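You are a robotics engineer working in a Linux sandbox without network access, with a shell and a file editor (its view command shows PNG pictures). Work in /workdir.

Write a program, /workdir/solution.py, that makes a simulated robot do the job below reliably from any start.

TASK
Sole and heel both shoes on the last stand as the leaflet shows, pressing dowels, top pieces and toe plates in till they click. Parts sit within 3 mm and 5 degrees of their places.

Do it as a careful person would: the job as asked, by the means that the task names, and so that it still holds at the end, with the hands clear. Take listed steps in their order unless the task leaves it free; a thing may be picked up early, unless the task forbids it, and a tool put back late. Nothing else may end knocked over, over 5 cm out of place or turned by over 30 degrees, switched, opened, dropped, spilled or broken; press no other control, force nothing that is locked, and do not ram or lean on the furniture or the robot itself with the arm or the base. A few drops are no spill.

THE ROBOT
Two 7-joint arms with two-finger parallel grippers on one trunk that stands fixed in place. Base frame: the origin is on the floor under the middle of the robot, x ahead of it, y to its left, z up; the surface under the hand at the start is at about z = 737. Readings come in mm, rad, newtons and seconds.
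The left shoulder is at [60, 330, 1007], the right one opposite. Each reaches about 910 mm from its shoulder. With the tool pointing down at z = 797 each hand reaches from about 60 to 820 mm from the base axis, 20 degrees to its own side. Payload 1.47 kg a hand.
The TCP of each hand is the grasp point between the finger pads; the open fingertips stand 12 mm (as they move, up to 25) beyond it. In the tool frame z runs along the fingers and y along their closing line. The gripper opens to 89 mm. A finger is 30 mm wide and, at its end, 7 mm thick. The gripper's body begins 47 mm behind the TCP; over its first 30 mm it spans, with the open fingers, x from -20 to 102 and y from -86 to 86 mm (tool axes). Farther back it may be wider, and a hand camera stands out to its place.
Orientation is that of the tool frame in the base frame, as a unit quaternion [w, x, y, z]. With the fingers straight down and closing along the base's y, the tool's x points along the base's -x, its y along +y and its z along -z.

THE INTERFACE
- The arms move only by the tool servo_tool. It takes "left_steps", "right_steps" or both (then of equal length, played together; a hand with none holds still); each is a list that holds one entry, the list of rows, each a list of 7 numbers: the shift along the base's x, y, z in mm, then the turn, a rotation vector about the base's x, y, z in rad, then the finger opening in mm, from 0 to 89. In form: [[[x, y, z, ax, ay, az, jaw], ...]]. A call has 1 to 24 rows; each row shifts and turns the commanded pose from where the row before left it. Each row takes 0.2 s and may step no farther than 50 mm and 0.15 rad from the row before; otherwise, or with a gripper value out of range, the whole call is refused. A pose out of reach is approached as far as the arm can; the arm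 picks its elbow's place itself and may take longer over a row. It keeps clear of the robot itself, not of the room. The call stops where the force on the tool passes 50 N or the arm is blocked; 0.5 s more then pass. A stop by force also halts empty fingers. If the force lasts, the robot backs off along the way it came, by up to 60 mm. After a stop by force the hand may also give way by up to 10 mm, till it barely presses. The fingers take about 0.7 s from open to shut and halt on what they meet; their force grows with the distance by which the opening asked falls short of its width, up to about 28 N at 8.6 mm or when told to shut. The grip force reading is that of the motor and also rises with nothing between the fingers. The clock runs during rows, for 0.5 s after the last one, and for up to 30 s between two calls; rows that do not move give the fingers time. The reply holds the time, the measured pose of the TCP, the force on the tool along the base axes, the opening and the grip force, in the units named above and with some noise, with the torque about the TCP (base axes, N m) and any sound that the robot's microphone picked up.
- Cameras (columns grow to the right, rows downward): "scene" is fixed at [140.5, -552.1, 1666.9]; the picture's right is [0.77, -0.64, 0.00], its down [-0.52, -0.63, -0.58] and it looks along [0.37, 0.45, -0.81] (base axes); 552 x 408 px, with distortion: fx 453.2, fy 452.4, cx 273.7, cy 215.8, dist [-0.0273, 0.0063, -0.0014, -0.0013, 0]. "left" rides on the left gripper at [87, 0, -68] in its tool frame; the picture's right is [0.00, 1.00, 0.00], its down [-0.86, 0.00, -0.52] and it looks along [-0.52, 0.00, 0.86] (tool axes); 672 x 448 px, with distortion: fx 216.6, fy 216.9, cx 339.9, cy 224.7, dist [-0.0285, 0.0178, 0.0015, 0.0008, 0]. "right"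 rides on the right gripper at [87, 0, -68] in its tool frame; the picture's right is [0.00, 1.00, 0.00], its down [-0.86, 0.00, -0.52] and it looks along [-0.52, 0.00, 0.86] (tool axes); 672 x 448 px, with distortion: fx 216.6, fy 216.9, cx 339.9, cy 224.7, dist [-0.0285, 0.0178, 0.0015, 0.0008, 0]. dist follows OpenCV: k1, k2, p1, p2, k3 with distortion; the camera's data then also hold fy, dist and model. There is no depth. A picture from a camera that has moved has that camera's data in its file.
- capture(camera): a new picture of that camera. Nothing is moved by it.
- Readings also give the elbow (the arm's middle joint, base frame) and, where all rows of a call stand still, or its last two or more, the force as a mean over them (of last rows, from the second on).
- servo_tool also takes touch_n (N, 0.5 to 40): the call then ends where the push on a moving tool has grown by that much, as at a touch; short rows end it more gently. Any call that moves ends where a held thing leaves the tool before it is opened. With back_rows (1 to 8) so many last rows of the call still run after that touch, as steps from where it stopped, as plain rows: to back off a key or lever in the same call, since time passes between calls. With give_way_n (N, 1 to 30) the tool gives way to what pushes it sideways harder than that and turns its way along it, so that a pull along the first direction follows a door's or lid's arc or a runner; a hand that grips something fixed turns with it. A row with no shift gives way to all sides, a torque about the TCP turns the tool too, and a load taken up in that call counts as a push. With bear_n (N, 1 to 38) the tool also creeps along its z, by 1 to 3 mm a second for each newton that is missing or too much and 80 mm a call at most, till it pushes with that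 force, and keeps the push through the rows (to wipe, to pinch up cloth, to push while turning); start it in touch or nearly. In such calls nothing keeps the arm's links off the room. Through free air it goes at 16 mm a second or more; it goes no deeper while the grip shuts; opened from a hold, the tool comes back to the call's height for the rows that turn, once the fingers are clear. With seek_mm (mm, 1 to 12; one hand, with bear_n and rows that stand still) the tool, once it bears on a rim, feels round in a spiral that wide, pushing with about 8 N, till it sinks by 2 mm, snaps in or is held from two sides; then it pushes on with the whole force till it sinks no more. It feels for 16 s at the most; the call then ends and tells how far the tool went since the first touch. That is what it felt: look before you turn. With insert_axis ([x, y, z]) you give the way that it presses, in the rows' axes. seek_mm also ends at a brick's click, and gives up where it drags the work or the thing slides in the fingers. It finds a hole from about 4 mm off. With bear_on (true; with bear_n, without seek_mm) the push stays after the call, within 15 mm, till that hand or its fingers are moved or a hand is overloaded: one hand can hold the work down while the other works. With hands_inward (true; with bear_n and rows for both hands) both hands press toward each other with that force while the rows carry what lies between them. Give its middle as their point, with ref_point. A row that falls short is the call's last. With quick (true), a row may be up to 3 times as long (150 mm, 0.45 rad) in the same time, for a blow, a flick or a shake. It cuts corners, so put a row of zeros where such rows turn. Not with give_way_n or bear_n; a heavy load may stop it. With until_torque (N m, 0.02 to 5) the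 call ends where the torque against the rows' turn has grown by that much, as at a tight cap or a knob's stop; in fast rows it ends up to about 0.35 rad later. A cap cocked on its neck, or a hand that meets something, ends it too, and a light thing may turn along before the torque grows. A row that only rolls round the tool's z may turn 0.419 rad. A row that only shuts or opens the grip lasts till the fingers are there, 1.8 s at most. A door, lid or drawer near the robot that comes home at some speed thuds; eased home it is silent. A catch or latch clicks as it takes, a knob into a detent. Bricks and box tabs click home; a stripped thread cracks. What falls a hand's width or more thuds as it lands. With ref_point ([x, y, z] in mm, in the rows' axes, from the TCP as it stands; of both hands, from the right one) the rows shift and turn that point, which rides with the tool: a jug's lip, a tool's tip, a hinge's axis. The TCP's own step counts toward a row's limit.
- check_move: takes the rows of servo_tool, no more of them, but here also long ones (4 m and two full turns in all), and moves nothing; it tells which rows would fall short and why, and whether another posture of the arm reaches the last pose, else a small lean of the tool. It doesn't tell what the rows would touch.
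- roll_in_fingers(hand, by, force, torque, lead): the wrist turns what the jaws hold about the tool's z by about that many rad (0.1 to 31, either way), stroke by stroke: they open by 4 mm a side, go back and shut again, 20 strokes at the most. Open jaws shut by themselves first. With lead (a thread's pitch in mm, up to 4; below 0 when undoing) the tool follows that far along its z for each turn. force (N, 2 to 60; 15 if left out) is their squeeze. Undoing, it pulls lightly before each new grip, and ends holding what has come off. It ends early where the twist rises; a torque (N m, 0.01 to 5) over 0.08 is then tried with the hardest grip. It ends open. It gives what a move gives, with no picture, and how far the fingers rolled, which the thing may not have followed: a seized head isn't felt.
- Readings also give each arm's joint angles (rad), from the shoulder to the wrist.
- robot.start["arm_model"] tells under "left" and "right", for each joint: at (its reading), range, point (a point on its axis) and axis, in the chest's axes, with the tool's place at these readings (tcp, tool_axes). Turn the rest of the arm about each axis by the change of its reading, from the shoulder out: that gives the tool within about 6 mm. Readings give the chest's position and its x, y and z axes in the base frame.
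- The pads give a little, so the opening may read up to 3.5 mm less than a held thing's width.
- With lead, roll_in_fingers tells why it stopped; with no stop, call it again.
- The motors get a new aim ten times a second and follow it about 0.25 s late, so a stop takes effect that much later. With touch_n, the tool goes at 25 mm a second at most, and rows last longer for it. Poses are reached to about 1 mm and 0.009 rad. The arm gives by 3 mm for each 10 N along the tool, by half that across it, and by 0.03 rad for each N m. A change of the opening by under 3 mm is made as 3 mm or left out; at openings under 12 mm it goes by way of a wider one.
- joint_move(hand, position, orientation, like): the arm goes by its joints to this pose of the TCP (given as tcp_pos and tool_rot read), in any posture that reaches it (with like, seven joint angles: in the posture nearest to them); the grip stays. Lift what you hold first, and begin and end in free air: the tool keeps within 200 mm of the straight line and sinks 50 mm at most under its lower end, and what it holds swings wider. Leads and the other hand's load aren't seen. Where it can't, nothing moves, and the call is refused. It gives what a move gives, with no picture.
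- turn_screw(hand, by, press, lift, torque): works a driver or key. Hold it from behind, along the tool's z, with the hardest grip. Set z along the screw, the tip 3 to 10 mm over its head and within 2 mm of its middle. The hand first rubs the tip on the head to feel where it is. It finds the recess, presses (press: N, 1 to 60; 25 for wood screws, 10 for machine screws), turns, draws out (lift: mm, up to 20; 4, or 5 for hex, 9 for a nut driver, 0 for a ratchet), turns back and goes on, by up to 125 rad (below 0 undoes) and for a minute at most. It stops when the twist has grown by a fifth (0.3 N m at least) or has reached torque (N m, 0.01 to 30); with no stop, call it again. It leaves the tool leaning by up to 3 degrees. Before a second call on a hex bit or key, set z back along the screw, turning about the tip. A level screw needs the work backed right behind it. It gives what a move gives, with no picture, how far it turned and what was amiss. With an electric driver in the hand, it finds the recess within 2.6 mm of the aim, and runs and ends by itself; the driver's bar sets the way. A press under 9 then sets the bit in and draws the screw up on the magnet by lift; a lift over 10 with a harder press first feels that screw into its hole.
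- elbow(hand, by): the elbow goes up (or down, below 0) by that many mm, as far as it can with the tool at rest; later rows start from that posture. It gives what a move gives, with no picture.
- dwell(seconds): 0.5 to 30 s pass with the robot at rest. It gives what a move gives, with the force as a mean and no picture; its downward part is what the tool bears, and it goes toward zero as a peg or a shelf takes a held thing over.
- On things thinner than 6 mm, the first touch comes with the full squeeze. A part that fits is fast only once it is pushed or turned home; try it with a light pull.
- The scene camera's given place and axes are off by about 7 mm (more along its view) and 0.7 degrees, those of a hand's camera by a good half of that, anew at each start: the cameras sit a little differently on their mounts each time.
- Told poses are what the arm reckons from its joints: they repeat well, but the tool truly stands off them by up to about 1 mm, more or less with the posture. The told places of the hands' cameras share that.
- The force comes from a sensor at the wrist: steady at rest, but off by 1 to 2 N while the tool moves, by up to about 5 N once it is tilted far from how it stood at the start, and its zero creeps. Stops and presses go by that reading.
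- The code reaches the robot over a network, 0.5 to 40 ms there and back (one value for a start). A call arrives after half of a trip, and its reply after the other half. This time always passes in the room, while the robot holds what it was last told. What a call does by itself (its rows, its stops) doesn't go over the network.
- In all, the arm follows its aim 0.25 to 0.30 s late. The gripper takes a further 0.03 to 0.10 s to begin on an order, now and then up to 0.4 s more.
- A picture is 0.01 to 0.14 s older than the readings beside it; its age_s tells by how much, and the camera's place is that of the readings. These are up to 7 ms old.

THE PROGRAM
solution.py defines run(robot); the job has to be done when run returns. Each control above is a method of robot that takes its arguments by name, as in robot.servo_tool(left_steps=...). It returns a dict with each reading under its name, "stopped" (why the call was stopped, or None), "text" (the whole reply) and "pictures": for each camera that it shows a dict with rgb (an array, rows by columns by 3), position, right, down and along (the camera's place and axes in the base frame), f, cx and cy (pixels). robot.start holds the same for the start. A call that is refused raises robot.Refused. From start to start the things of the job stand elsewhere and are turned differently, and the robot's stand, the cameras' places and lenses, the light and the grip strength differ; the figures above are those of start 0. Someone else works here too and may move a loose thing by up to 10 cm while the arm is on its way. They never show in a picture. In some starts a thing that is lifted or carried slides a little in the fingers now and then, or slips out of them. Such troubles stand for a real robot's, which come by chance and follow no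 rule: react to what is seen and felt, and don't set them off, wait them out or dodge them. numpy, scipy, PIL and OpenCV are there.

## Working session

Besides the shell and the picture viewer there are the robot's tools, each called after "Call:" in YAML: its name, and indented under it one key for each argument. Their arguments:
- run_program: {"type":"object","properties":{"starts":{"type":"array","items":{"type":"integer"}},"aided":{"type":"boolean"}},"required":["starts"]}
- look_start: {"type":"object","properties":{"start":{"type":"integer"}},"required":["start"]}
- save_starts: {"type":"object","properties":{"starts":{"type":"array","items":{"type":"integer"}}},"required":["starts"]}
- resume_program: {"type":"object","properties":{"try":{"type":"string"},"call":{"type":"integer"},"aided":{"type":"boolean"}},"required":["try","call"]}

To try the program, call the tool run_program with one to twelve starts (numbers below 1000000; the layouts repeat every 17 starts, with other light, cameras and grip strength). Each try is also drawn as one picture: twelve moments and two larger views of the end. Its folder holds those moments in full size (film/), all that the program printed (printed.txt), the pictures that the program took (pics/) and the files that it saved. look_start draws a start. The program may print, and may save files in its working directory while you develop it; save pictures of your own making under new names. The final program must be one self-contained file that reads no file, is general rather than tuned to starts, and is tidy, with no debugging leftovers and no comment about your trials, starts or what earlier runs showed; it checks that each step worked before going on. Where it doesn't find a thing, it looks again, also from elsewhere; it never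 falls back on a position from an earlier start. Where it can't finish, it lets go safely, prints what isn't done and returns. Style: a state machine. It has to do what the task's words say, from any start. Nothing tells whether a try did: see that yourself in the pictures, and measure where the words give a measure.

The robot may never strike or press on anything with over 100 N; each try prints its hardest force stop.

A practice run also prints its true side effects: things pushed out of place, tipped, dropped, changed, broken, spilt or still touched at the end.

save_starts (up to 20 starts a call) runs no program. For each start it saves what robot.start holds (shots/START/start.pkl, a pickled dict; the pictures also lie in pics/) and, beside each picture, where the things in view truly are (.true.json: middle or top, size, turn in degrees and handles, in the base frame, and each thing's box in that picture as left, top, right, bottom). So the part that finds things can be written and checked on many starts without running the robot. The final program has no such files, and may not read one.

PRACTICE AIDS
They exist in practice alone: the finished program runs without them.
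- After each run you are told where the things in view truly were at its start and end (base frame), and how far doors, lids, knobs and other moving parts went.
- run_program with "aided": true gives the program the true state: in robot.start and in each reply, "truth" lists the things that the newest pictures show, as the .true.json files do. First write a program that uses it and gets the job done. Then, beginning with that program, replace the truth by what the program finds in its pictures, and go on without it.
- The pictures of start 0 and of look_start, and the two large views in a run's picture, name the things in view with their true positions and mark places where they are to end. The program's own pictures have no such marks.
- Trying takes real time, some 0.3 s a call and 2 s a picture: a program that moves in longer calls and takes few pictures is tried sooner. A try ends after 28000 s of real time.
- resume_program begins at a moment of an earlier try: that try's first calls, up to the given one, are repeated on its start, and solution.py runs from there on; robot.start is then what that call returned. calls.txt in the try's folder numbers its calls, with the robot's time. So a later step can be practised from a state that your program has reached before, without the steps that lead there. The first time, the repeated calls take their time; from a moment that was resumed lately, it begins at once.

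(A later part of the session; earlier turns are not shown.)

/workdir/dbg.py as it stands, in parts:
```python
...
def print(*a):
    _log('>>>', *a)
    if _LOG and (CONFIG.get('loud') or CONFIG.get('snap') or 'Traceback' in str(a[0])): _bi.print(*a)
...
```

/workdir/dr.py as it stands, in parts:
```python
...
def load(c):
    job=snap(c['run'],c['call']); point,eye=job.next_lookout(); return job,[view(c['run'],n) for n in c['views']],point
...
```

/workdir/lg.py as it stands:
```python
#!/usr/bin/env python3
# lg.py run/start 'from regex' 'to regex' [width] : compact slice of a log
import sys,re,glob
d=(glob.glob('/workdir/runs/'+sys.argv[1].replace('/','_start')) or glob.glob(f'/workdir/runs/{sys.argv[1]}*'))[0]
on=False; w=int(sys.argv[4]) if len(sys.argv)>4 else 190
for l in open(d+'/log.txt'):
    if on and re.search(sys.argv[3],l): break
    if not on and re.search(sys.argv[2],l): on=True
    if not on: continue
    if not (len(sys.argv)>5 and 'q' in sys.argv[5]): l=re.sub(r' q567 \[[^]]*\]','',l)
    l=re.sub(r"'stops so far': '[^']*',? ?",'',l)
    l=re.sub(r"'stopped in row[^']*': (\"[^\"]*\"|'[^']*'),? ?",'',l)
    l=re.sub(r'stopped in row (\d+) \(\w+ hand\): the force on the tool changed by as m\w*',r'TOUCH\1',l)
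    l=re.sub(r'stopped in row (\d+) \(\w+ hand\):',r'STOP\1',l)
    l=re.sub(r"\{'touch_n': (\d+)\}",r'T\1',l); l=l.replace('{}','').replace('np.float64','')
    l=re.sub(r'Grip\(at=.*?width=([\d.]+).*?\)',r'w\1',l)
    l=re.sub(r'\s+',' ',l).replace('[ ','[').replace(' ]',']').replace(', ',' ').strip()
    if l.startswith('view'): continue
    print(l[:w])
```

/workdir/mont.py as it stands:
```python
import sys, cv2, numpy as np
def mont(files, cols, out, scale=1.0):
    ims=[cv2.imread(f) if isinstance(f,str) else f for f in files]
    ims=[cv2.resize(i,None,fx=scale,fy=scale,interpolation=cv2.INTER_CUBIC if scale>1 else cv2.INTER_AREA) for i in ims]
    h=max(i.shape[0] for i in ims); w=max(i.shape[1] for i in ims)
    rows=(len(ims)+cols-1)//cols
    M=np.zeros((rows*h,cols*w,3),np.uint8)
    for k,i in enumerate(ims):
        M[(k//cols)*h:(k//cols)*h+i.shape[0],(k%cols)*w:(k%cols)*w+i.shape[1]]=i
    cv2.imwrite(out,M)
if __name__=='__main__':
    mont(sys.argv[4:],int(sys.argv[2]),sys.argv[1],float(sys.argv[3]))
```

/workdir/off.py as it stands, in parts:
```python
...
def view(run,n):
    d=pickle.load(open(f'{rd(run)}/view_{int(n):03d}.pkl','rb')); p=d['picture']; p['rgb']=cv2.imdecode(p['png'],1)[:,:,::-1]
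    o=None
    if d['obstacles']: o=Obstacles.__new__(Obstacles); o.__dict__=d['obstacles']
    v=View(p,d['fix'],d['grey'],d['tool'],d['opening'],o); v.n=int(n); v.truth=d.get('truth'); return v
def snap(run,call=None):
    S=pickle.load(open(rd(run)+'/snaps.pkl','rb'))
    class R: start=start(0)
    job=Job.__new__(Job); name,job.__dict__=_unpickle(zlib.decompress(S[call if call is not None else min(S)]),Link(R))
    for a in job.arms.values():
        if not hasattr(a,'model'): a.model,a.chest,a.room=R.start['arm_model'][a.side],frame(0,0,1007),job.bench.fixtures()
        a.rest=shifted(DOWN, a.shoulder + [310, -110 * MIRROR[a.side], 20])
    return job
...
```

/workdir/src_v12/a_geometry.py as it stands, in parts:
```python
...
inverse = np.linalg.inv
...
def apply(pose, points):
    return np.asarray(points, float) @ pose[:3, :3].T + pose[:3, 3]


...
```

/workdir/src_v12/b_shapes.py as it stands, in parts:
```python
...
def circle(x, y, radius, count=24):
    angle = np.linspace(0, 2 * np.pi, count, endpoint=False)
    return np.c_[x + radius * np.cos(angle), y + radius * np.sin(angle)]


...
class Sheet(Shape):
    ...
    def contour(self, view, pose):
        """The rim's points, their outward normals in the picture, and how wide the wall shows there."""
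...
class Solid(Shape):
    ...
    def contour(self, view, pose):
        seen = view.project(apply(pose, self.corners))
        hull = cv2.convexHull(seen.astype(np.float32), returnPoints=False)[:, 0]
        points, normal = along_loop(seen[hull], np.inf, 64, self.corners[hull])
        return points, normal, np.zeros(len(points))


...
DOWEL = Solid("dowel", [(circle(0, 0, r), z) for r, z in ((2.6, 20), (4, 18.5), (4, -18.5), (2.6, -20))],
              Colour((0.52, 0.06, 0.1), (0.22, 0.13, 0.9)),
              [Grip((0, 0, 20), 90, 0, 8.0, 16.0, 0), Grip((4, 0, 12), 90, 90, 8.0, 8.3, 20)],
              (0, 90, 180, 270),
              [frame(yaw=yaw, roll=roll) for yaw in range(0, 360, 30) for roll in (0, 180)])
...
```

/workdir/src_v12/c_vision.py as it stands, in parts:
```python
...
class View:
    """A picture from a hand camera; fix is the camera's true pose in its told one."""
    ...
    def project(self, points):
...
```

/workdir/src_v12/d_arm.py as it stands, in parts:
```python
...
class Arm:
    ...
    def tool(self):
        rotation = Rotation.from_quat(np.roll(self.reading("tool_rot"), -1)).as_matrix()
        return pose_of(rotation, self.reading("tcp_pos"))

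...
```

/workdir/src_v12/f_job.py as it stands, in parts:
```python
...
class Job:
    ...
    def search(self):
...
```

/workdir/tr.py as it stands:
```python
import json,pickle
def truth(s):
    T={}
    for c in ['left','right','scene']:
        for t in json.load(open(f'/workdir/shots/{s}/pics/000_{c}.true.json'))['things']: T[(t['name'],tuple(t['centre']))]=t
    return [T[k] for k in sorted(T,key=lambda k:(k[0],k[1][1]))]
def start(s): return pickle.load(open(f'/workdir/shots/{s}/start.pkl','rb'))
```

```bash
cd /workdir && ./ds.py 059 200; ./lg.py 059/95 'find .2\]' 'find .6\]' 230 2>/dev/null | grep -v "  view" | head -150
```

```text
# 059_start90
# 059_start95
{}
== find [2] cork filler left call 113 real 173
== plan [2] cork filler left call 113 real 173
== approach [2] cork filler left call 113 real 173
plan left cost 68 w62.2 (False 0 0 0) pick [611.5 483.76 772.3] yaw -75.7 tilt 180.0 put [683.4 156.15 893.49] yaw -85.2 tilt 180.0
#114 t211 l 24 [-57.22 367.57 -51.48] j75 -> [546.2 514.2 853.7] F [-0.4 0.0 0.4] o 75.2 g 0.0 E3/13/453
#115 t212 l 3 [0. 0. -25.74] j75 -> [546.5 514.6 827.8] F [0.1 -0.1 0.0] o 75.2 g 0.0 E3/14/450
fit cork filler v[25] q0.97 s1.00 [455.26 440.91 757.15] yaw 14.1 tilt 0.2 d [0.13 -0.47 0.81] [0.18 0.08 -0.22]
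#117 t214 l 7 [65.19 -31.42 -36.08] j75 -> [611.8 483.2 791.0] F [-0.2 -0.1 0.1] o 75.2 g 0.2 E4/15/499
fit cork filler v[25 26] q0.98 s1.00 [455.1 440.36 757.64] yaw 14.2 tilt 0.2 d [-0.19 -0.42 0.42] [-0.37 -0.07 0.05]
fit cork filler v[25 26] q0.98 s1.00 [455.07 440.41 757.5] yaw 14.1 tilt 0.0 d [-0.01 -0.03 0.01] [-0.02 -0. -0.03]
== grasp [2] cork filler left call 118 real 180
#119 t216 l 6 [-0.31 -0.34 -17.75] j75 T5 -> [610.8 483.4 773.7] F [0.0 -0.1 0.0] o 75.2 g 0.0 E4/15/496
#120 t217 l 3 [0.39 -0.33 -0.1] j75 T5 -> [611.9 482.5 774.3] F [0.3 -0.1 -0.2] o 75.2 g 0.0 E4/16/496
#121 t218 l 3 [-0.27 0.21 -0.46] j75 T5 -> [611.4 482.8 773.2] F [-0.1 -0.5 -0.4] o 75.2 g 0.0 E4/15/496
#122 t222 l 8 [0. 0. 0.] j50 -> [611.3 483.0 774.4] F [-0.5 -0.5 2.5] o 61.9 g 27.5 E4/15/497
#123 t223 l 5 [-0.14 0.15 30.86] j50 -> [611.2 483.4 803.9] F [-0.3 0.3 -0.2] o 61.9 g 27.4 E4/14/499
== carry [2] cork filler left call 123 real 206
#124 t229 l 24 [72.15 -327.29 106.25] j50 -> [683.2 155.2 910.1] F [-0.2 0.2 0.2] o 61.9 g 27.4 E-1/1/590
#125 t230 l 2 [0. 0. 0.] j50 -> [683.2 155.3 910.0] F [-0.2 0.3 0.0] o 61.9 g 27.6 E-1/1/590
== align [2] cork filler left call 125 real 214
fit cork filler v[27] q0.90 s0.64 [522.1 138.05 894.22] yaw 5.0 tilt 0.3 d [0.02 -0.25 -0.28] [-0.16 -0.03 0.19]
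fit cork filler v[27] q0.91 s0.64 [522.05 138.56 893.79] yaw 4.9 tilt 0.6 d [-0.01 0.01 0.29] [-0.48 -0.05 0.11]
fit cork filler v[27] q0.80 s0.66 [522.08 138.45 892.17] yaw 4.9 tilt 2.5 d [0.01 -0.07 0.68] [2.6 0.2 0.08]
fit cork filler v[27] q0.60 s0.67 [522.08 138.43 889.73] yaw 4.9 tilt 0.6 d [0. 0.03 0.25] [-0.47 -0.06 0.16]
fit cork filler v[27] q0.91 s0.64 [522.13 137.66 894.31] yaw 5.2 tilt 0.8 d [-0.02 0.02 -0.66] [-0.73 0.09 0.44]
fit cork filler v[27] q0.88 s0.66 [522. 138.51 891.96] yaw 4.4 tilt 2.8 d [0.05 -1.23 1.78] [2.89 -0.25 -0.35]
fit cork filler v[27] q0.92 s0.64 [521.87 139.08 893.04] yaw 4.9 tilt 0.3 d [0.24 -4.48 0.74] [-0.25 -0.11 0.1]
fit cork filler v[27] q0.89 s0.66 [522.11 137.71 892.72] yaw 4.5 tilt 2.4 d [-0.3 3.2 1.41] [2.44 -0.24 -0.26]
fit shoes v[27] q0.91 s0.69 [521.87 139.74 859.9] yaw 4.6 tilt 0.1 d [-0.32 -0.2 0.49] [-0.06 -0.03 -0.16]
== insert [2] cork filler left call 126 real 217
#127 t232 l 5 [-0.22 0.34 -12.61] j50 T6 -> [682.6 155.5 897.4] F [0.0 0.3 0.0] o 61.9 g 27.2 E-1/2/586
#128 t233 l 3 [0.26 0.28 0.03] j50 T6 -> [683.6 156.3 897.7] F [-0.1 -0.2 0.1] o 61.9 g 27.0 E-1/2/586
#129 t234 l 3 [-0.34 -0.2 -0.15] j50 T6 -> [682.9 155.8 898.0] F [-0.2 0.0 -0.4] o 61.9 g 27.3 E-1/2/586
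#130 t235 l 3 [0.08 0.1 -0.33] j50 T6 -> [682.9 155.8 897.0] F [0.1 0.2 -0.4] o 61.9 g 26.6 E-1/2/587
#131 t236 l 3 [0.08 0.1 0.27] j50 T6 -> [682.9 155.8 897.2] F [0.0 0.0 -0.2] o 61.9 g 27.9 E-1/2/587
#132 t238 l 8 [0. 0. -7.5] j50 T4 -> [683.2 156.1 895.6] F [-0.2 0.2 0.5] o 61.9 g 27.2 E-1/2/586 TOUCH6
>>> short cork filler 4.7
== release [2] cork filler left call 132 real 226
#133 t241 l 8 [0. 0. 0.] j75 -> [683.2 156.1 895.5] F [-0.1 -0.3 0.0] o 75.2 g 0.1 E-1/2/586
#134 t242 l 4 [0. 0. 20.6] j75 -> [682.9 155.9 916.5] F [0.1 -0.2 -0.3] o 75.6 g 0.0 E-1/2/591
== inspect [2] cork filler left call 134 real 229
fit cork filler v[28] q0.96 s1.00 [521.99 139.44 874.16] yaw 4.9 tilt 0.9 d [0.06 0.54 -0.86] [-0.79 -0.02 0.31]
fit cork filler v[28] q0.96 s1.00 [522.07 138.88 874.81] yaw 5.0 tilt 0.8 d [-3.87 -0.2 -2.28] [-0.76 0. 0.36]
fit cork filler v[28] q0.95 s1.00 [522.04 138.98 874.69] yaw 5.0 tilt 0.8 d [4.09 0.46 -2.29] [-0.74 -0.03 0.33]
fit cork filler v[28] q0.95 s1.00 [522.33 138.22 877.42] yaw 5.8 tilt 4.5 d [0.45 -2.4 -2.18] [-4.43 0.55 1.2]
fit cork filler v[28] q0.96 s1.00 [521.94 139.32 873.32] yaw 4.5 tilt 1.6 d [-0.2 3.14 -2.26] [1.57 -0.34 -0.16]
fit shoes v[28] q0.90 s0.74 [521.8 139.85 859.66] yaw 4.6 tilt 0.2 d [-0.39 -0.16 0.38] [-0.15 -0.11 -0.21]
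>>> seen 0.96 [0.14 0.53 -0.83] [-0.7 0.06 0.36]
== press [2] cork filler left call 135 real 229
#136 t244 l 5 [0.07 -0.04 -3.97] j44 -> [682.9 155.7 912.0] F [0.1 -0.2 0.1] o 44.5 g 0.1 E-1/2/590
#137 t246 l 10 [0.05 0.13 -19.58] j44 T4 -> [683.5 155.6 897.7] F [0.6 0.1 0.8] o 44.5 g 0.0 E-1/3/587 TOUCH9
>>> before -0.8
#138 t247 l 3 [0. 0. 14.] j44 -> [683.0 155.9 911.6] F [0.0 -0.4 0.2] o 44.5 g 0.0 E-1/3/590
== next_step [2] cork filler left call 138 real 232
== find [3] cork filler right call 138 real 232
== plan [3] cork filler right call 138 real 232
#139 t253 l 23 [-313. 284.1 115.3] j44 -> [370.2 440.3 1025.8] F [-0.1 0.0 0.1] o 44.5 g 0.0 E-8/35/367
== approach [3] cork filler right call 139 real 236
plan right cost 98 w52.0 (False 0 -8 0) pick [631.8 -277.98 777.89] yaw 5.6 tilt 172.0 put [679.56 31.9 897.3] yaw 4.8 tilt 172.0
>>> HOLD r 98 52 (0 0 -8 0)
#140 t257 r 17 [214.65 102.33 -201.82] j65 -> [585.5 -337.7 826.0] F [0.2 -0.3 0.0] o 65.4 g 0.1 E4/18/420
fit cork filler v[29] q0.97 s1.00 [484.48 -292.77 758.25] yaw 5.9 tilt 0.8 d [-0.23 -0.17 -0.6] [-0.79 0.21 0.21]
#142 t259 r 7 [43.64 59.78 -30.21] j65 -> [628.4 -277.7 795.8] F [0.4 -0.2 -0.3] o 65.4 g 0.2 E6/22/462
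fit cork filler v[29 30] q0.98 s1.00 [484.37 -292.05 756.24] yaw 5.6 tilt 0.8 d [-0.03 0.12 -0.05] [0.17 -0.68 -0.21]
fit cork filler v[29 30] q0.97 s1.00 [484.44 -292.16 757.23] yaw 5.7 tilt 0.0 d [0.05 -0.02 -0.09] [-0.04 -0.03 0.03]
== grasp [3] cork filler right call 143 real 240
#144 t261 r 6 [2.87 -0.25 -18.66] j65 T5 -> [631.8 -278.3 777.8] F [0.3 -0.1 -0.1] o 65.4 g 0.1 E6/22/464
#145 t262 r 3 [-0.14 0.16 -0.4] j65 T5 -> [631.6 -278.0 776.8] F [0.5 -0.2 -0.2] o 65.4 g 0.1 E5/22/464
#146 t265 r 8 [0. 0. 0.] j40 -> [631.7 -277.9 777.1] F [0.2 0.0 -0.1] o 52.1 g 26.8 E5/21/464
#147 t266 r 5 [0.13 0.14 29.96] j40 -> [631.2 -278.0 807.3] F [0.4 -0.1 -0.5] o 52.1 g 27.4 E5/21/465
== carry [3] cork filler right call 147 real 250
#148 t272 r 24 [48.54 310.34 106.85] j40 -> [678.7 32.3 914.0] F [0.2 -0.2 -0.1] o 52.1 g 26.8 E7/10/627
== align [3] cork filler right call 148 real 256
fit cork filler v[31] q0.61 s0.69 [531.8 17.09 894.35] yaw 5.8 tilt 0.2 d [0.16 0.04 -0.09] [-0.09 -0.01 0.85]
fit cork filler v[31] q0.73 s0.69 [531.59 18.07 894.4] yaw 5.5 tilt 0.4 d [0.02 0.09 -0.16] [-0.04 0.4 0.52]
fit cork filler v[31] q0.69 s0.69 [531.56 18.15 894.38] yaw 5.5 tilt 0.4 d [-0.01 0.09 1.69] [-0.05 0.44 0.49]
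fit cork filler v[31] q0.70 s0.70 [531.52 18.22 894.46] yaw 5.4 tilt 0.5 d [-0.04 0.08 3.55] [-0.05 0.52 0.47]
fit cork filler v[31] q0.65 s0.69 [531.85 18.55 895.] yaw 5.4 tilt 0.4 d [0.32 0.25 -0.49] [-0.02 0.37 0.41]
fit cork filler v[31] q0.73 s0.69 [531.59 18.59 894.68] yaw 5.4 tilt 0.5 d [-0.37 0.18 1.8] [-0.16 0.49 0.38]
fit cork filler v[31] q0.74 s0.69 [531.64 18.53 894.7] yaw 5.4 tilt 0.5 d [4.75 0.64 1.65] [-0.07 0.46 0.4]
fit cork filler v[31] q0.74 s0.69 [531.73 18.59 894.71] yaw 5.4 tilt 0.4 d [-5.01 -0.24 0.42] [-0.08 0.39 0.39]
>>> slid [0.02 0.09 -1.16] [0.07 -0.4 -0.52]
fit shoes v[31] q0.89 s0.68 [532.59 19.84 860.07] yaw 4.9 tilt 0.1 d [0.15 0.17 0.5] [0.04 -0.04 0.05]
== insert [3] cork filler right call 149 real 257
#150 t273 r 4 [0.57 0.23 -11.82] j40 T6 -> [680.2 32.0 902.1] F [0.3 -0.1 -0.2] o 52.1 g 27.2 E7/11/624
#151 t274 r 3 [-0.31 0.33 0.08] j40 T6 -> [680.1 33.3 902.3] F [0.2 -0.1 -0.5] o 52.1 g 27.2 E7/11/623
#152 t276 r 3 [-0.25 -0.45 -0.04] j40 T6 -> [679.9 32.9 902.3] F [0.2 -0.2 -0.4] o 52.1 g 26.7 E7/10/625
#153 t278 r 8 [0. 0. -7.5] j40 T4 -> [680.0 32.7 899.6] F [0.3 -0.1 0.5] o 52.1 g 27.6 E6/10/624 TOUCH8
>>> short cork filler 3.9
== release [3] cork filler right call 153 real 264
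#154 t281 r 8 [0. 0. 0.] j65 -> [679.9 32.6 899.3] F [0.3 -0.2 0.1] o 65.4 g 0.2 E6/10/624
#155 t282 r 4 [0. 0. 20.6] j65 -> [679.6 32.8 919.8] F [0.2 -0.4 -0.2] o 65.4 g 0.0 E7/9/628
== inspect [3] cork filler right call 155 real 266
fit cork filler v[32] q0.91 s1.00 [532.74 20.78 876.73] yaw 4.5 tilt 2.6 d [0.24 -0.28 0.58] [-2.68 0.17 -0.4]
fit cork filler v[32] q0.86 s1.00 [533.25 20.51 876.21] yaw 4.7 tilt 2.9 d [-3.25 -0.5 -0.13] [-2.93 -0.5 -0.27]
fit cork filler v[32] q0.87 s1.00 [533.08 20.75 876.26] yaw 4.6 tilt 2.9 d [4.58 0.14 -0.38] [-2.86 -0.38 -0.37]
fit cork filler v[32] q0.86 s1.00 [533.2 20.5 876.12] yaw 4.7 tilt 2.9 d [1.04 -4.14 -0.21] [-2.93 -0.51 -0.27]
fit cork filler v[32] q0.87 s1.00 [533.17 20.57 876.22] yaw 4.6 tilt 2.9 d [0.33 3.81 -0.25] [-2.9 -0.45 -0.3]
fit shoes v[32] q0.97 s0.73 [532.18 20.04 860.29] yaw 4.9 tilt 0.0 d [-0.26 0.38 0.67] [0.02 -0.01 0.06]
>>> seen 0.91 [0.65 -0.51 0.44] [-2.66 0.14 -0.4]
== press [3] cork filler right call 156 real 267
#157 t284 r 5 [10.44 0.38 -4.03] j34 -> [690.1 32.6 915.9] F [0.4 -0.4 -0.3] o 34.6 g 0.1 E7/8/636
#158 t287 r 11 [-0.05 0.46 -20.11] j34 T4 -> [690.4 33.3 901.0] F [0.3 -0.1 0.6] o 34.6 g 0.5 E7/8/635 TOUCH11
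>>> before -0.8
#159 t288 r 3 [0. 0. 14.] j34 -> [690.2 33.0 914.8] F [0.4 0.1 -0.6] o 34.6 g 0.1 E7/7/638
== next_step [3] cork filler right call 159 real 270
== find [4] dowel right call 159 real 270
== plan [4] dowel right call 159 real 270
== approach [4] dowel right call 159 real 278
plan right cost 63 w8.0 (False 0 0 0) pick [721.47 -330.31 793.92] yaw 0.0 tilt 180.0 put [532.43 19.75 901.71] yaw 34.9 tilt 180.0
#160 t301 r 24 [-13.74 -418.29 0.] j21 -> [677.0 -386.0 914.7] F [0.0 0.1 -0.5] o 21.3 g 0.1 E7/20/566
#161 t303 r 5 [0. 0. -65.87] j21 -> [676.6 -385.1 848.3] F [-0.2 -0.1 0.0] o 21.3 g 0.1 E7/22/551
fit dowel v[33] q0.93 s0.66 [721.71 -330.49 764.74] yaw -0.0 tilt 0.1 d [0.23 -0.18 -0.1] [0.1 -0.04 0.]
#163 t305 r 7 [45.06 54.52 -24.48] j21 -> [722.1 -329.9 823.7] F [-0.1 -0.2 0.0] o 21.3 g 0.0 E8/18/589
fit dowel v[33 34] q0.94 s0.66 [721.82 -330.62 764.9] yaw -0.0 tilt 0.2 d [0.11 -0.13 0.16] [-0.13 -0.11 -0.]
fit dowel v[33 34] q0.94 s0.66 [721.79 -330.61 764.92] yaw -0.0 tilt 0.0 d [-0.02 0.01 0.01] [-0. -0. -0.]
== grasp [4] dowel right call 164 real 287
#165 t307 r 8 [-0.14 -0.44 -29.75] j21 T5 -> [721.9 -330.7 794.7] F [0.2 0.2 0.2] o 21.3 g 0.2 E8/19/587
#166 t308 r 3 [-0.07 0.05 -0.42] j21 T5 -> [721.9 -330.7 793.9] F [0.0 -0.1 0.1] o 21.3 g 0.0 E8/19/587
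#167 t310 r 5 [0. 0. 0.] j0 -> [721.9 -330.7 794.0] F [0.0 0.1 0.1] o 8.0 g 27.1 E8/19/587
#168 t312 r 5 [0.11 -0.09 30.] j0 -> [722.2 -330.9 823.9] F [0.1 0.2 -0.5] o 8.0 g 27.8 E8/18/590
== carry [4] dowel right call 168 real 292
#169 t317 r 23 [-189.74 350.81 100.72] j0 -> [533.3 19.2 925.4] F [0.1 -0.1 -0.1] o 8.0 g 27.9 E-1/3/539
== align [4] dowel right call 169 real 296
fit shoes v[35] q0.95 s0.60 [532.31 19.69 859.63] yaw 4.9 tilt 0.2 d [-0.1 -0.14 -0.19] [0.16 0.12 -0.04]
== insert [4] dowel right call 170 real 297
#171 t319 r 5 [-0.55 0.27 -13.98] j0 T6 -> [531.9 19.3 911.2] F [0.0 0.0 -0.1] o 8.0 g 27.8 E-1/3/534
#172 t320 r 3 [0.31 0.27 -0.05] j0 T6 -> [532.3 18.8 911.5] F [-0.1 0.1 0.1] o 8.0 g 27.8 E-1/3/532
#173 t321 r 3 [0.07 0.57 -0.23] j0 T6 -> [532.6 20.2 911.6] F [0.0 -0.1 -0.1] o 8.0 g 28.0 E-1/3/535
#174 t322 r 3 [-0.11 -0.27 -0.29] j0 T6 -> [532.1 19.8 911.6] F [0.1 -0.2 -0.2] o 8.0 g 28.0 E-1/3/532
#175 t324 r 3 [0.19 -0.03 -0.29] j0 T6 -> [532.8 20.2 911.4] F [0.0 0.2 -0.3] o 8.0 g 27.9 E-1/3/535
#176 t326 r 8 [0. 0. -7.5] j0 T4 -> [532.7 19.9 906.2] F [0.6 0.4 0.1] o 8.0 g 27.9 E-1/4/534 TOUCH8
#177 t328 r 8 [-1.9 -1.34 -13.59] j0 T8 -> [532.0 19.3 904.8] F [0.8 0.6 -0.2] o 8.0 g 27.7 E-1/4/529 TOUCH6
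#178 t329 r 7 [-1.2 -0.74 -12.19] j0 T8 -> [532.0 19.9 903.6] F [1.2 1.2 -1.4] o 8.0 g 27.6 E-1/4/532 TOUCH5
>>> wiggle 8.0
#179 t332 r 10 [0. 0. 0.] j0 {'bear_n': 11 'give_way_n': 1} -> [533.9 21.0 901.5] F [-0.9 -0.9 12.1] o 8.0 g 27.5 E-1/4/535
#180 t334 r 10 [0. 0. 0.] j0 {'bear_n': 1 'give_way_n': 1} -> [533.1 20.4 901.5] F [0.7 0.3 0.5] o 8.0 g 27.7 E-1/4/533
>>> short dowel 5.9
== release [4] dowel right call 180 real 311
#181 t336 r 5 [0. 0. 0.] j21 -> [532.9 20.3 901.1] F [0.2 -0.1 0.1] o 20.9 g 0.0 E-1/4/532
#182 t337 r 5 [0.2 0.15 32.7] j21 -> [532.9 20.3 934.1] F [0.0 0.1 -0.2] o 20.9 g 0.0 E-1/4/542
== press [4] dowel right call 182 real 313
#183 t339 r 5 [-0.48 -0.75 -9.] j0 -> [532.4 19.6 925.8] F [0.2 0.2 -0.1] o 0.0 g 22.4 E-1/4/537
#184 t341 r 11 [0.01 -0.04 -20.56] j0 T4 -> [533.0 19.6 917.0] F [-0.1 -0.2 0.7] o 0.0 g 22.3 E-1/4/534 TOUCH8
>>> before 5.9
#185 t344 r 10 [0. 0. 0.] j0 {'bear_n': 14 'give_way_n': 1} -> [533.9 20.3 916.3] F [-0.2 -0.1 13.6] o 0.0 g 22.3 E-1/4/533
#186 t346 r 10 [0. 0. 0.] j0 {'bear_n': 26 'give_way_n': 1} -> [532.8 18.7 910.6] F [0.1 0.3 18.6] o 0.0 g 22.0 E-1/4/528 {'heard': 'snap'}
>>> pressed 1 26 -0.5
#187 t347 r 2 [5.23 3.86 32.2] j0 -> [533.7 19.6 925.9] F [0.1 -0.2 -0.1] o 0.0 g 23.2 E-1/4/541
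== next_step [4] dowel right call 187 real 320
```

```bash
cd /workdir && ./lg.py 059/95 'find .5\]' 'find .8\]' 200 2>/dev/null | grep -v "  view" | awk '/== insert/{p=1} /== next_step/{p=0} p' | head -90; python3 - <<'E'
import glob,os,json
L=[l.split() for l in open('/workdir/runs/058_start95/calls.txt')]
print(L[:3])
caps=[int(l[0]) for l in L if l[-1]=='capture']
P=sorted((int(os.path.basename(f).split('_')[0]),f) for f in glob.glob('/workdir/runs/058_start95/pics/*.json') if not os.path.basename(f).startswith('000'))
for c,(n,f) in list(zip(caps,P))[36:58]:
    d=json.load(open(f)); print(c,os.path.basename(f),[round(x,1) for x in d['position']])
print([(l[0],l[1]) for l in L[225:260]])
E
```

```text
== insert [5] dowel right call 198 real 343
#199 t375 r 4 [0.22 -0.41 -12.3] j0 T6 -> [563.0 23.0 911.5] F [0.2 -0.1 0.0] o 8.0 g 27.6 E2/5/558
#200 t376 r 3 [-0.18 -0.18 0.28] j0 T6 -> [562.9 22.6 911.7] F [0.2 0.0 -0.2] o 8.0 g 27.9 E2/5/560
#201 t378 r 8 [0. 0. -7.5] j0 T4 -> [562.9 23.0 906.4] F [-1.1 -0.6 3.1] o 7.6 g 28.0 E2/5/559
#202 t380 r 7 [-1.64 -1.15 -11.] j0 T8 -> [562.9 22.7 902.1] F [0.7 0.4 -3.8] o 7.6 g 28.4 E2/5/556 TOUCH7
#203 t382 r 5 [-1.84 -1.14 -8.64] j0 T8 -> [562.7 22.3 902.1] F [1.1 0.8 6.3] o 7.6 g 27.9 E2/5/554
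>>> wiggle 5.6
#204 t384 r 10 [0. 0. 0.] j0 {'bear_n': 11 'give_way_n': 1} -> [563.0 22.5 901.6] F [-0.7 -0.8 11.0] o 7.6 g 27.6 E2/5/557
#205 t387 r 10 [0. 0. 0.] j0 {'bear_n': 1 'give_way_n': 1} -> [563.0 22.5 901.6] F [-0.2 -0.1 2.4] o 7.6 g 27.4 E2/5/557
>>> short dowel 5.1
== release [5] dowel right call 205 real 354
#206 t389 r 5 [0. 0. 0.] j21 -> [562.6 22.6 901.0] F [0.0 0.1 -0.2] o 20.9 g 0.2 E2/5/556
#207 t390 r 5 [0.2 0.14 32.7] j21 -> [562.1 22.5 933.9] F [0.0 0.0 0.1] o 20.9 g 0.0 E1/4/565
== press [5] dowel right call 207 real 355
#208 t392 r 5 [0.34 0.1 -7.84] j0 -> [562.6 22.5 926.4] F [0.1 0.1 0.1] o 0.0 g 22.7 E2/4/562
#209 t394 r 11 [-0.13 0.08 -20.28] j0 T4 -> [563.1 23.1 917.3] F [0.2 -0.1 0.7] o 0.0 g 21.3 E1/4/561 TOUCH9
>>> before 5.2
#210 t396 r 10 [0. 0. 0.] j0 {'bear_n': 14 'give_way_n': 1} -> [565.0 23.5 916.7] F [-0.2 0.0 14.2] o 0.0 g 21.8 E1/4/561
#211 t399 r 10 [0. 0. 0.] j0 {'bear_n': 26 'give_way_n': 1} -> [565.2 23.3 916.3] F [0.3 -0.4 25.2] o 0.0 g 21.9 E1/4/556
#212 t401 r 10 [0. 0. 0.] j0 {'bear_n': 38 'give_way_n': 1} -> [564.5 22.5 911.0] F [-0.2 0.2 0.3] o 0.0 g 23.1 E1/4/555 STOP9 the force on the tool passed its limit {'heard': 'snap' }
>>> pressed 1 38 -1.1
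#213 t402 r 2 [7.79 5.44 40.6] j0 -> [572.1 27.6 951.2] F [0.1 0.0 -0.3] o 0.0 g 22.6 E1/4/576
== insert [6] dowel left call 234 real 393
#235 t442 l 5 [-0.03 0.21 -13.01] j0 T6 -> [522.5 139.6 910.3] F [-0.2 0.1 0.1] o 7.6 g 27.9 E-2/7/449
#236 t443 l 3 [-0.1 -0.17 0.33] j0 T6 -> [522.4 139.7 910.6] F [-0.3 0.1 -0.1] o 7.6 g 28.2 E-2/7/449
#237 t445 l 8 [0. 0. -7.5] j0 T4 -> [523.0 139.3 904.8] F [-1.3 0.1 3.0] o 7.6 g 28.0 E-2/7/448
#238 t447 l 6 [-1.85 0.76 -11.] j0 T8 -> [522.2 139.5 900.2] F [1.3 -0.8 -4.5] o 7.6 g 27.9 E-2/7/444 TOUCH6
#239 t448 l 5 [-1.71 0.58 -7.86] j0 T8 -> [522.4 139.8 900.7] F [0.7 -0.8 6.2] o 7.6 g 28.1 E-2/6/444
>>> wiggle 5.4
#240 t451 l 10 [0. 0. 0.] j0 {'bear_n': 11 'give_way_n': 1} -> [522.3 139.8 900.2] F [-0.3 -0.7 10.5] o 7.6 g 27.2 E-2/6/444
#241 t454 l 10 [0. 0. 0.] j0 {'bear_n': 1 'give_way_n': 1} -> [521.9 139.6 900.2] F [0.4 -0.4 2.6] o 7.6 g 28.0 E-2/6/443
>>> short dowel 4.9
== release [6] dowel left call 241 real 405
#242 t455 l 5 [0. 0. 0.] j21 -> [521.9 139.7 899.8] F [-0.2 -0.3 -0.1] o 20.9 g 0.1 E-2/6/443
#243 t457 l 5 [0.23 -0.1 32.7] j21 -> [521.9 139.6 932.9] F [0.0 0.1 -0.5] o 20.9 g 0.0 E-1/5/454
== press [6] dowel left call 243 real 408
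#244 t458 l 5 [0.02 -0.06 -8.18] j0 -> [521.9 139.7 924.8] F [0.0 -0.1 0.2] o 0.0 g 22.1 E-1/5/454
#245 t460 l 11 [0.01 -0.13 -20.06] j0 T4 -> [522.4 139.4 917.2] F [-0.2 0.3 0.8] o 0.0 g 22.5 E-2/7/451 TOUCH7
>>> before 6.5
#246 t463 l 10 [0. 0. 0.] j0 {'bear_n': 14 'give_way_n': 1} -> [524.3 138.6 916.6] F [-0.2 0.9 13.1] o 0.0 g 22.0 E-1/6/451
#247 t465 l 10 [0. 0. 0.] j0 {'bear_n': 26 'give_way_n': 1} -> [524.8 139.6 915.8] F [-0.4 1.0 25.3] o 0.0 g 21.8 E-2/6/449
#248 t468 l 10 [0. 0. 0.] j0 {'bear_n': 38 'give_way_n': 1} -> [523.7 140.1 909.7] F [-2.0 0.5 36.9] o 0.0 g 21.9 E-1/6/446 {'heard': 'snap' }
>>> pressed 1 38 -1.0
#249 t469 l 2 [8.79 -3.6 40.6] j0 -> [524.9 139.3 924.6] F [0.2 -0.3 0.8] o 0.0 g 22.5 E-2/6/462
== insert [7] dowel left call 259 real 438
#260 t492 l 5 [-0.47 0.31 -13.39] j0 T6 -> [552.0 142.5 911.7] F [-0.1 -0.2 0.1] o 7.6 g 27.8 E-1/5/473
#261 t494 l 8 [0. 0. -7.5] j0 T4 -> [553.0 142.3 906.3] F [1.1 -0.3 2.8] o 7.6 g 28.0 E-1/5/473
#262 t496 l 7 [-1.87 0.71 -11.] j0 T8 -> [553.0 142.4 902.0] F [2.2 -1.1 -4.3] o 7.6 g 27.9 E-1/6/472 TOUCH6
#263 t497 l 6 [-2.83 0.51 -8.89] j0 T8 -> [551.3 141.9 902.2] F [1.6 -1.1 6.6] o 7.6 g 27.9 E-1/5/468
>>> wiggle 6.1
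#264 t500 l 10 [0. 0. 0.] j0 {'bear_n': 11 'give_way_n': 1} -> [551.8 141.5 901.9] F [0.6 0.3 10.8] o 7.6 g 28.0 E-1/5/472
#265 t502 l 10 [0. 0. 0.] j0 {'bear_n': 1 'give_way_n': 1} -> [551.4 141.7 901.9] F [2.2 -1.1 1.3] o 7.6 g 28.0 E-1/5/472
>>> short dowel 5.8
== release [7] dowel left call 265 real 449
#266 t504 l 5 [0. 0. 0.] j21 -> [550.9 141.9 901.7] F [0.0 0.0 -0.6] o 20.9 g 0.1 E-1/5/474
#267 t506 l 5 [0.23 -0.09 32.7] j21 -> [551.3 141.7 934.1] F [0.2 0.1 0.0] o 20.9 g 0.0 E-1/4/485
== press [7] dowel left call 267 real 451
#268 t507 l 5 [0.62 0.65 -8.78] j0 -> [551.9 142.4 925.2] F [-0.1 0.1 0.0] o 0.0 g 22.6 E-1/5/478
#269 t509 l 10 [0.01 -0.04 -19.91] j0 T4 -> [552.7 142.1 917.0] F [0.0 0.1 0.7] o 0.0 g 21.9 E-1/5/477 TOUCH7
>>> before 5.7
#270 t512 l 10 [0. 0. 0.] j0 {'bear_n': 14 'give_way_n': 1} -> [554.4 141.1 916.3] F [0.0 -0.4 13.5] o 0.0 g 22.5 E-1/5/475
#271 t514 l 10 [0. 0. 0.] j0 {'bear_n': 26 'give_way_n': 1} -> [555.9 141.5 915.4] F [-1.8 0.8 26.8] o 0.0 g 22.0 E-1/5/475
#272 t516 l 10 [0. 0. 0.] j0 {'bear_n': 38 'give_way_n': 1} -> [555.5 141.6 910.6] F [0.1 0.1 0.7] o 0.0 g 22.5 E-1/5/475 STOP5 the force on the tool passed its limit a {'heard': 'snap' }
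>>> pressed 1 38 -0.7
#273 t517 l 2 [8.88 -3.38 40.6] j0 -> [564.7 138.8 951.0] F [0.0 0.3 -0.1] o 0.0 g 22.6 E-1/5/497
[['1', '0.0', 's', 'capture'], ['2', '0.2', 's', 'capture'], ['3', '5.8', 's', 'servo_tool']]
186 220_right.json [724.3, -290.8, 917.2]
188 222_right.json [764.3, -385.5, 914.0]
190 224_right.json [809.5, -330.8, 887.4]
196 231_right.json [604.9, 70.2, 991.7]
215 252_right.json [718.2, -390.5, 913.5]
217 254_right.json [763.9, -334.9, 889.7]
226 263_right.json [649.4, 29.1, 990.7]
245 284_left.json [540.5, -12.7, 1040.2]
247 286_left.json [583.1, 56.9, 1039.7]
251 291_right.json [465.2, 88.2, 967.4]
253 293_right.json [444.6, 34.9, 918.0]
258 298_right.json [582.6, -4.8, 1021.3]
268 309_left.json [539.2, -11.9, 1039.9]
270 311_left.json [581.2, 57.8, 1040.0]
272 314_left.json [496.9, 128.6, 994.0]
274 316_left.json [568.4, 105.3, 991.0]
279 321_left.json [657.3, 89.9, 926.9]
305 348_left.json [581.3, 56.7, 1038.8]
307 351_left.json [537.2, -13.5, 1039.5]
310 354_left.json [413.3, 70.9, 971.9]
313 357_left.json [412.3, -27.4, 871.6]
336 381_right.json [636.2, -90.1, 932.3]
[('226', '432.4'), ('227', '434.1'), ('228', '435.2'), ('229', '437.3'), ('230', '439.3'), ('231', '441.1'), ('232', '443.6'), ('233', '446.1'), ('234', '447.9'), ('235', '449.4'), ('236', '450.9'), ('237', '453.7'), ('238', '454.8'), ('239', '460.3'), ('240', '461.4'), ('241', '462.3'), ('242', '463.1'), ('243', '464.0'), ('244', '469.3'), ('245', '469.3'), ('246', '472.1'), ('247', '472.1'), ('248', '497.9'), ('249', '503.4'), ('250', '505.4'), ('251', '505.4'), ('252', '507.4'), ('253', '507.4'), ('254', '509.2'), ('255', '511.1'), ('256', '512.8'), ('257', '516.3'), ('258', '516.4'), ('259', '518.0'), ('260', '519.1')]
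```

```bash
cd /workdir && cat > solution.py <<'E'
import numpy as np
def run(robot):
    def show(r): print({k[6:]:v for k,v in r.items() if k.startswith('right_') and 'joint' not in k and 'elbow' not in k}, r.get('stopped'))
    show(robot.start); print(robot.start.get('text','')[:300])
    robot.capture(camera='right'); robot.capture(camera='scene')
    show(robot.servo_tool(right_steps=[[[0]*6+[s] for s in (12.3,16.7,21,21,21)]]))
    robot.capture(camera='right')
    show(robot.servo_tool(right_steps=[[[0,0,8,0,0,0,21]]*4]))
    robot.capture(camera='right')
E
```

```text
(no output)
```

Call:
resume_program:
  try: "058_start95"
  call: 233

```text
start 95: the program ran to its end; ended at 450 s after 6 calls; force stops 0; side effects: none; picture: runs/060_start95/film.png
truly, at the start (base frame, mm): steel shank middle [585.0, -346.0, 755.0], turned 6.0 degrees; cork filler middle [646.0, -276.0, 755.0], turned 6.0 degrees; leather sole middle [625.0, -90.0, 763.0], turned 6.0 degrees; dark heel lift middle [534.0, -200.0, 756.0], turned 6.0 degrees; pale heel lift middle [733.0, -180.0, 756.0], turned 6.0 degrees; dark heel lift middle [634.0, -190.0, 756.0], turned 6.0 degrees; steel shank middle [531.0, 525.0, 755.0], turned 14.0 degrees; cork filler middle [612.0, 480.0, 755.0], turned 14.0 degrees; leather sole middle [656.0, 298.0, 763.0], turned 14.0 degrees; dark heel lift middle [533.0, 371.0, 756.0], turned 14.0 degrees; pale heel lift middle [727.0, 420.0, 756.0], turned 14.0 degrees; dark heel lift middle [630.0, 395.0, 756.0], turned 14.0 degrees; heel dowel middle [677.0, -335.0, 764.0], turned 6.0 degrees; heel dowel middle [722.0, -330.0, 764.0], turned 6.0 degrees; rubber top piece middle [543.0, -287.0, 758.0], turned 6.0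 degrees; toe plate middle [633.0, -397.0, 743.0], turned -17.0 degrees
truly, at the end (base frame, mm): steel shank middle [618.0, 27.0, 864.0], turned 5.0 degrees; cork filler middle [694.0, 33.0, 872.0], turned 5.0 degrees; leather sole middle [625.0, -90.0, 763.0], turned 6.0 degrees; dark heel lift middle [534.0, -200.0, 756.0], turned 6.0 degrees; pale heel lift middle [733.0, -180.0, 756.0], turned 6.0 degrees; dark heel lift middle [634.0, -190.0, 756.0], turned 6.0 degrees; steel shank middle [608.0, 147.0, 865.0], turned 6.0 degrees; cork filler middle [684.0, 153.0, 872.0], turned 5.0 degrees; leather sole middle [656.0, 298.0, 763.0], turned 14.0 degrees; dark heel lift middle [533.0, 371.0, 756.0], turned 14.0 degrees; pale heel lift middle [727.0, 420.0, 756.0], turned 14.0 degrees; dark heel lift middle [630.0, 395.0, 756.0], turned 14.0 degrees; heel dowel middle [545.0, 35.0, 863.0], turned 77.0 degrees; heel dowel middle [532.0, 20.0, 866.0], turned 46.0 degrees; rubber top piece middle [543.0, -287.0, 758.0], turned 6.0 degrees; toe plate middle [633.0, -397.0, 743.0], turned -17.0 degrees
{'tcp_pos': [562.4, 22.0, 902.2], 'tool_rot': [-0.003, 0.999, 0.036, 0.0], 'contact_force': [0.8, 0.3, 0.7], 'mean force': [1.43, 0.84, 2.46], 'ft_torque': [0.01, 0.02, 0.0], 'opening': 8.0, 'grip_force': 28.0} None
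clock: 446.1
left_tcp_pos: [369.8, 440.2, 1025.7]
left_tool_rot: [-0.003, 1.0, -0.003, -0.004]
left_contact_force: [-0.1, 0.2, -0.2]
left_mean force: [-0.18, 0.17, -0.23]
left_ft_torque: [-0.01, 0.0, -0.01]
left_opening: 44.5
left_grip_force: 0.1
left_joint angles: [-0.616, -0.524, 0.225, 2.344, 0.1
{'tcp_pos': [562.4, 21.8, 902.7], 'tool_rot': [-0.002, 0.999, 0.04, 0.002], 'contact_force': [0.1, 0.2, 0.1], 'mean force': [0.27, 0.22, -0.03], 'ft_torque': [-0.03, 0.02, 0.01], 'opening': 20.5, 'grip_force': 0.1} None
{'tcp_pos': [562.5, 21.8, 934.2], 'tool_rot': [-0.002, 0.999, 0.04, 0.002], 'contact_force': [0.2, 0.4, -0.2], 'ft_torque': [-0.05, 0.04, 0.0], 'opening': 20.5, 'grip_force': 0.1} None
```

```bash
cd /workdir && ls runs/060_start95/pics/*.png | tail -8 && python3 - <<'E'
import cv2,glob
from mont import mont
F=sorted(glob.glob('/workdir/runs/060_start95/pics/*_right.png'))[-3:]
F=['/workdir/runs/058_start95/pics/263_right.png']+F
mont([cv2.imread(f)[170:350,260:420] for f in F],4,'/workdir/v/a.png',2.5)
E
```

```text
runs/060_start95/pics/273_right.png
runs/060_start95/pics/274_scene.png
runs/060_start95/pics/276_right.png
runs/060_start95/pics/278_right.png
```

View /workdir/v/a.png

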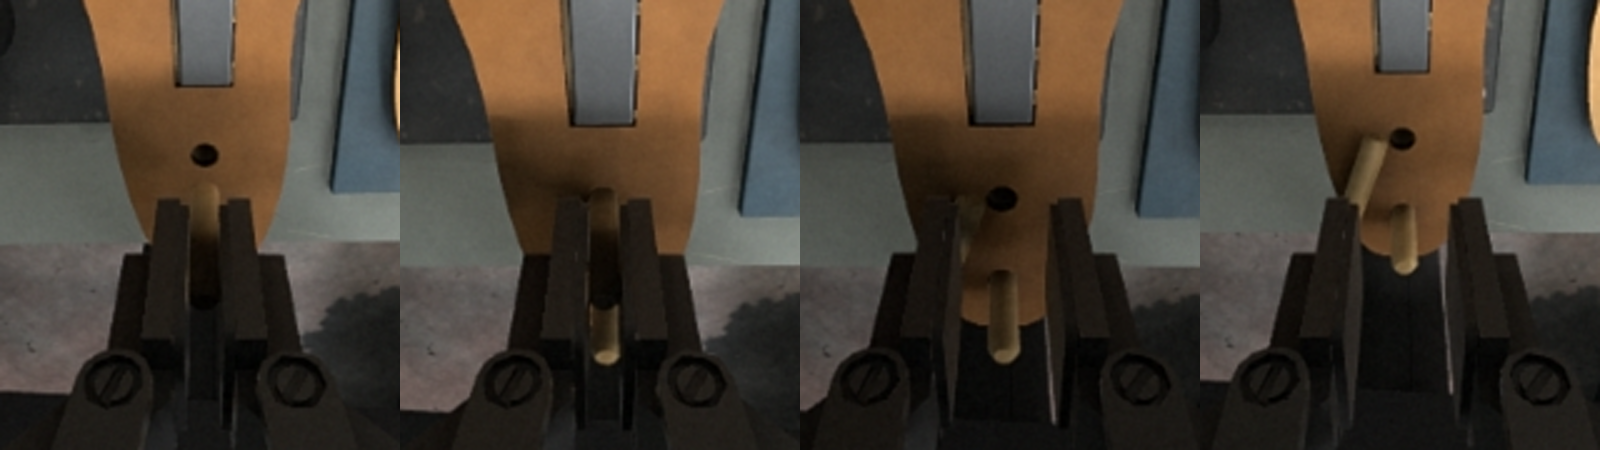

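```bash
cd /workdir && cat > t86.py <<'E'
from off import *
import json
job=snap('059/95',198); arm=job.arms['right']
def load(f,opening):
    d=json.load(open(f+'.json')); d['rgb']=cv2.imread(f+'.png')[:,:,::-1]
    v0=view('059/95',38)
    v=View(d,arm.fix,arm.grey,np.eye(4),opening); tool=v.told@inverse(v0.told)@v0.tool
    return View(d,arm.fix,arm.grey,tool,opening)
ims=[]
for f,o in (('runs/058_start95/pics/263_right',8),('runs/060_start95/pics/273_right',8),('runs/060_start95/pics/276_right',20.5),(None,8)):
    v=load(f,o) if f else view('059/95',38); say(ps(v.tool))
    sc=8; org=np.array([315,230])
    im=cv2.resize(np.clip(255*(v.rgb[230:320,315:365,::-1]/160)**0.6,0,255).astype(np.uint8),None,fx=sc,fy=sc,interpolation=cv2.INTER_CUBIC)
    P=apply(v.tool@job.held,DOWEL.contour(v,v.tool@job.held)[0])
    for p in v.project(P): cv2.circle(im,tuple(((p+.5-org)*sc-.5).round().astype(int)),1,(0,255,0),-1)
    for p in v.project(apply(job.shoe,np.c_[circle(30,0,4.05),np.zeros(24)])): cv2.circle(im,tuple(((p+.5-org)*sc-.5).round().astype(int)),1,(255,255,0),-1)
    ims.append(im)
mont(ims,4,'v/a.png')
E
python3 t86.py
```

```text
[561.98  22.74 923.7 ] yaw 4.1 tilt 179.7
[562.2   21.79 901.91] yaw 4.1 tilt 179.7
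[562.38  21.74 902.23] yaw 4.6 tilt 179.7
[562.4  23.6 924.1] yaw 4.7 tilt 179.6
```

View /workdir/v/a.png

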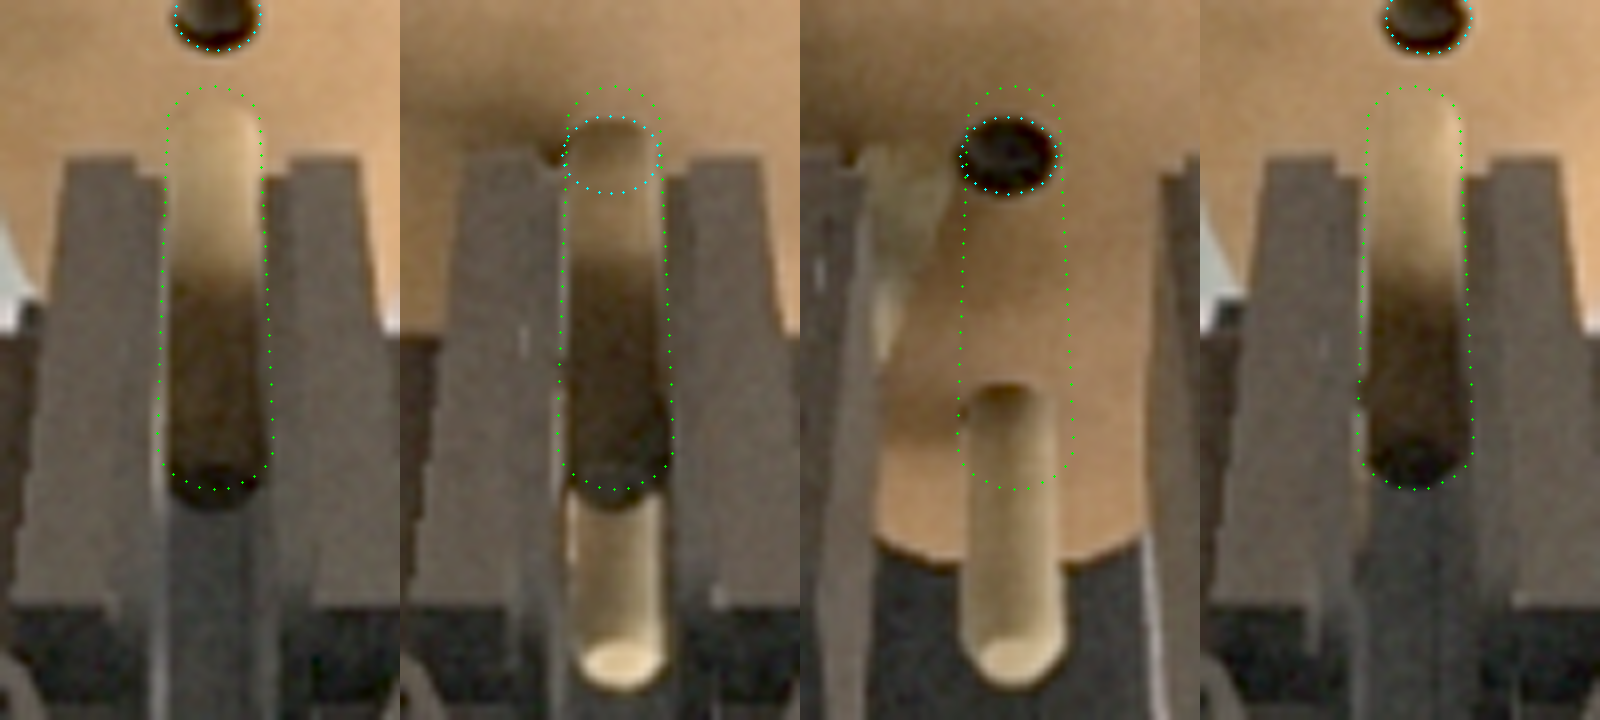

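```bash
cd /workdir && cat > t87.py <<'E'
import glob,re,numpy as np
R=[]
for f in sorted(glob.glob('runs/0[345]*/log.txt')):
    L=open(f).read()
    for m in re.finditer(r'== release \[(\d+)\] dowel[^\n]*\n',L):
        before=L[:m.start()].splitlines()[-12:]; after=L[m.end():m.end()+3000]
        last=[l for l in before if l.strip().startswith('#')][-1]
        short=[l for l in before if 'short' in l]
        F=re.search(r'F (\[[^\]]*\])',last)[1]
        b=re.search(r'>>> before (\S+)',after)
        kind='seek' if any('>>> seek' in l for l in before[-5:]) else 'bear' if 'bear_n' in last else 'push'
        if b and short: R.append((f[5:-8],m[1],kind,eval(F),float(short[-1].split()[-1]),float(b[1])))
print(len(R))
for r in R:
    if r[5]<3 or r[5]>8.2: print(r)
for k in ('push','bear','seek'):
    S=[r for r in R if r[2]==k]
    if S: print(k,len(S),'Fz',np.percentile([r[3][2] for r in S],[5,50,95]),'short',np.percentile([r[4] for r in S],[5,50,95]),'before',np.percentile([r[5] for r in S],[5,50,95]))
E
python3 t87.py
```

```text
366
('034_start17', '5', 'push', [2.0, 0.3, 0.2], 7.1, 9.4)
('038_start7', '7', 'seek', [-0.6, -0.1, 3.0], 6.6, -6.0)
('039_start32', '4', 'seek', [-0.3, 0.8, 1.0], 6.7, 10.1)
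('046_start6', '6', 'push', [0.3, -0.2, 0.7], 6.8, 9.0)
('051_start56', '7', 'push', [0.4, 0.2, 1.0], 7.1, -6.5)
('051_start56', '7', 'push', [-0.7, -1.0, -1.9], 7.1, -6.9)
push 197 Fz [-4.82 -0.4   1.04] short [4.28 5.3  6.92] before [4.7 5.7 6.8]
bear 145 Fz [-0.08  0.5   2.38] short [3.82 5.2  6.48] before [4.72 5.6  6.5 ]
seek 24 Fz [0.   0.6  2.77] short [2.615 3.9   6.345] before [4.675 5.65  6.6  ]
```

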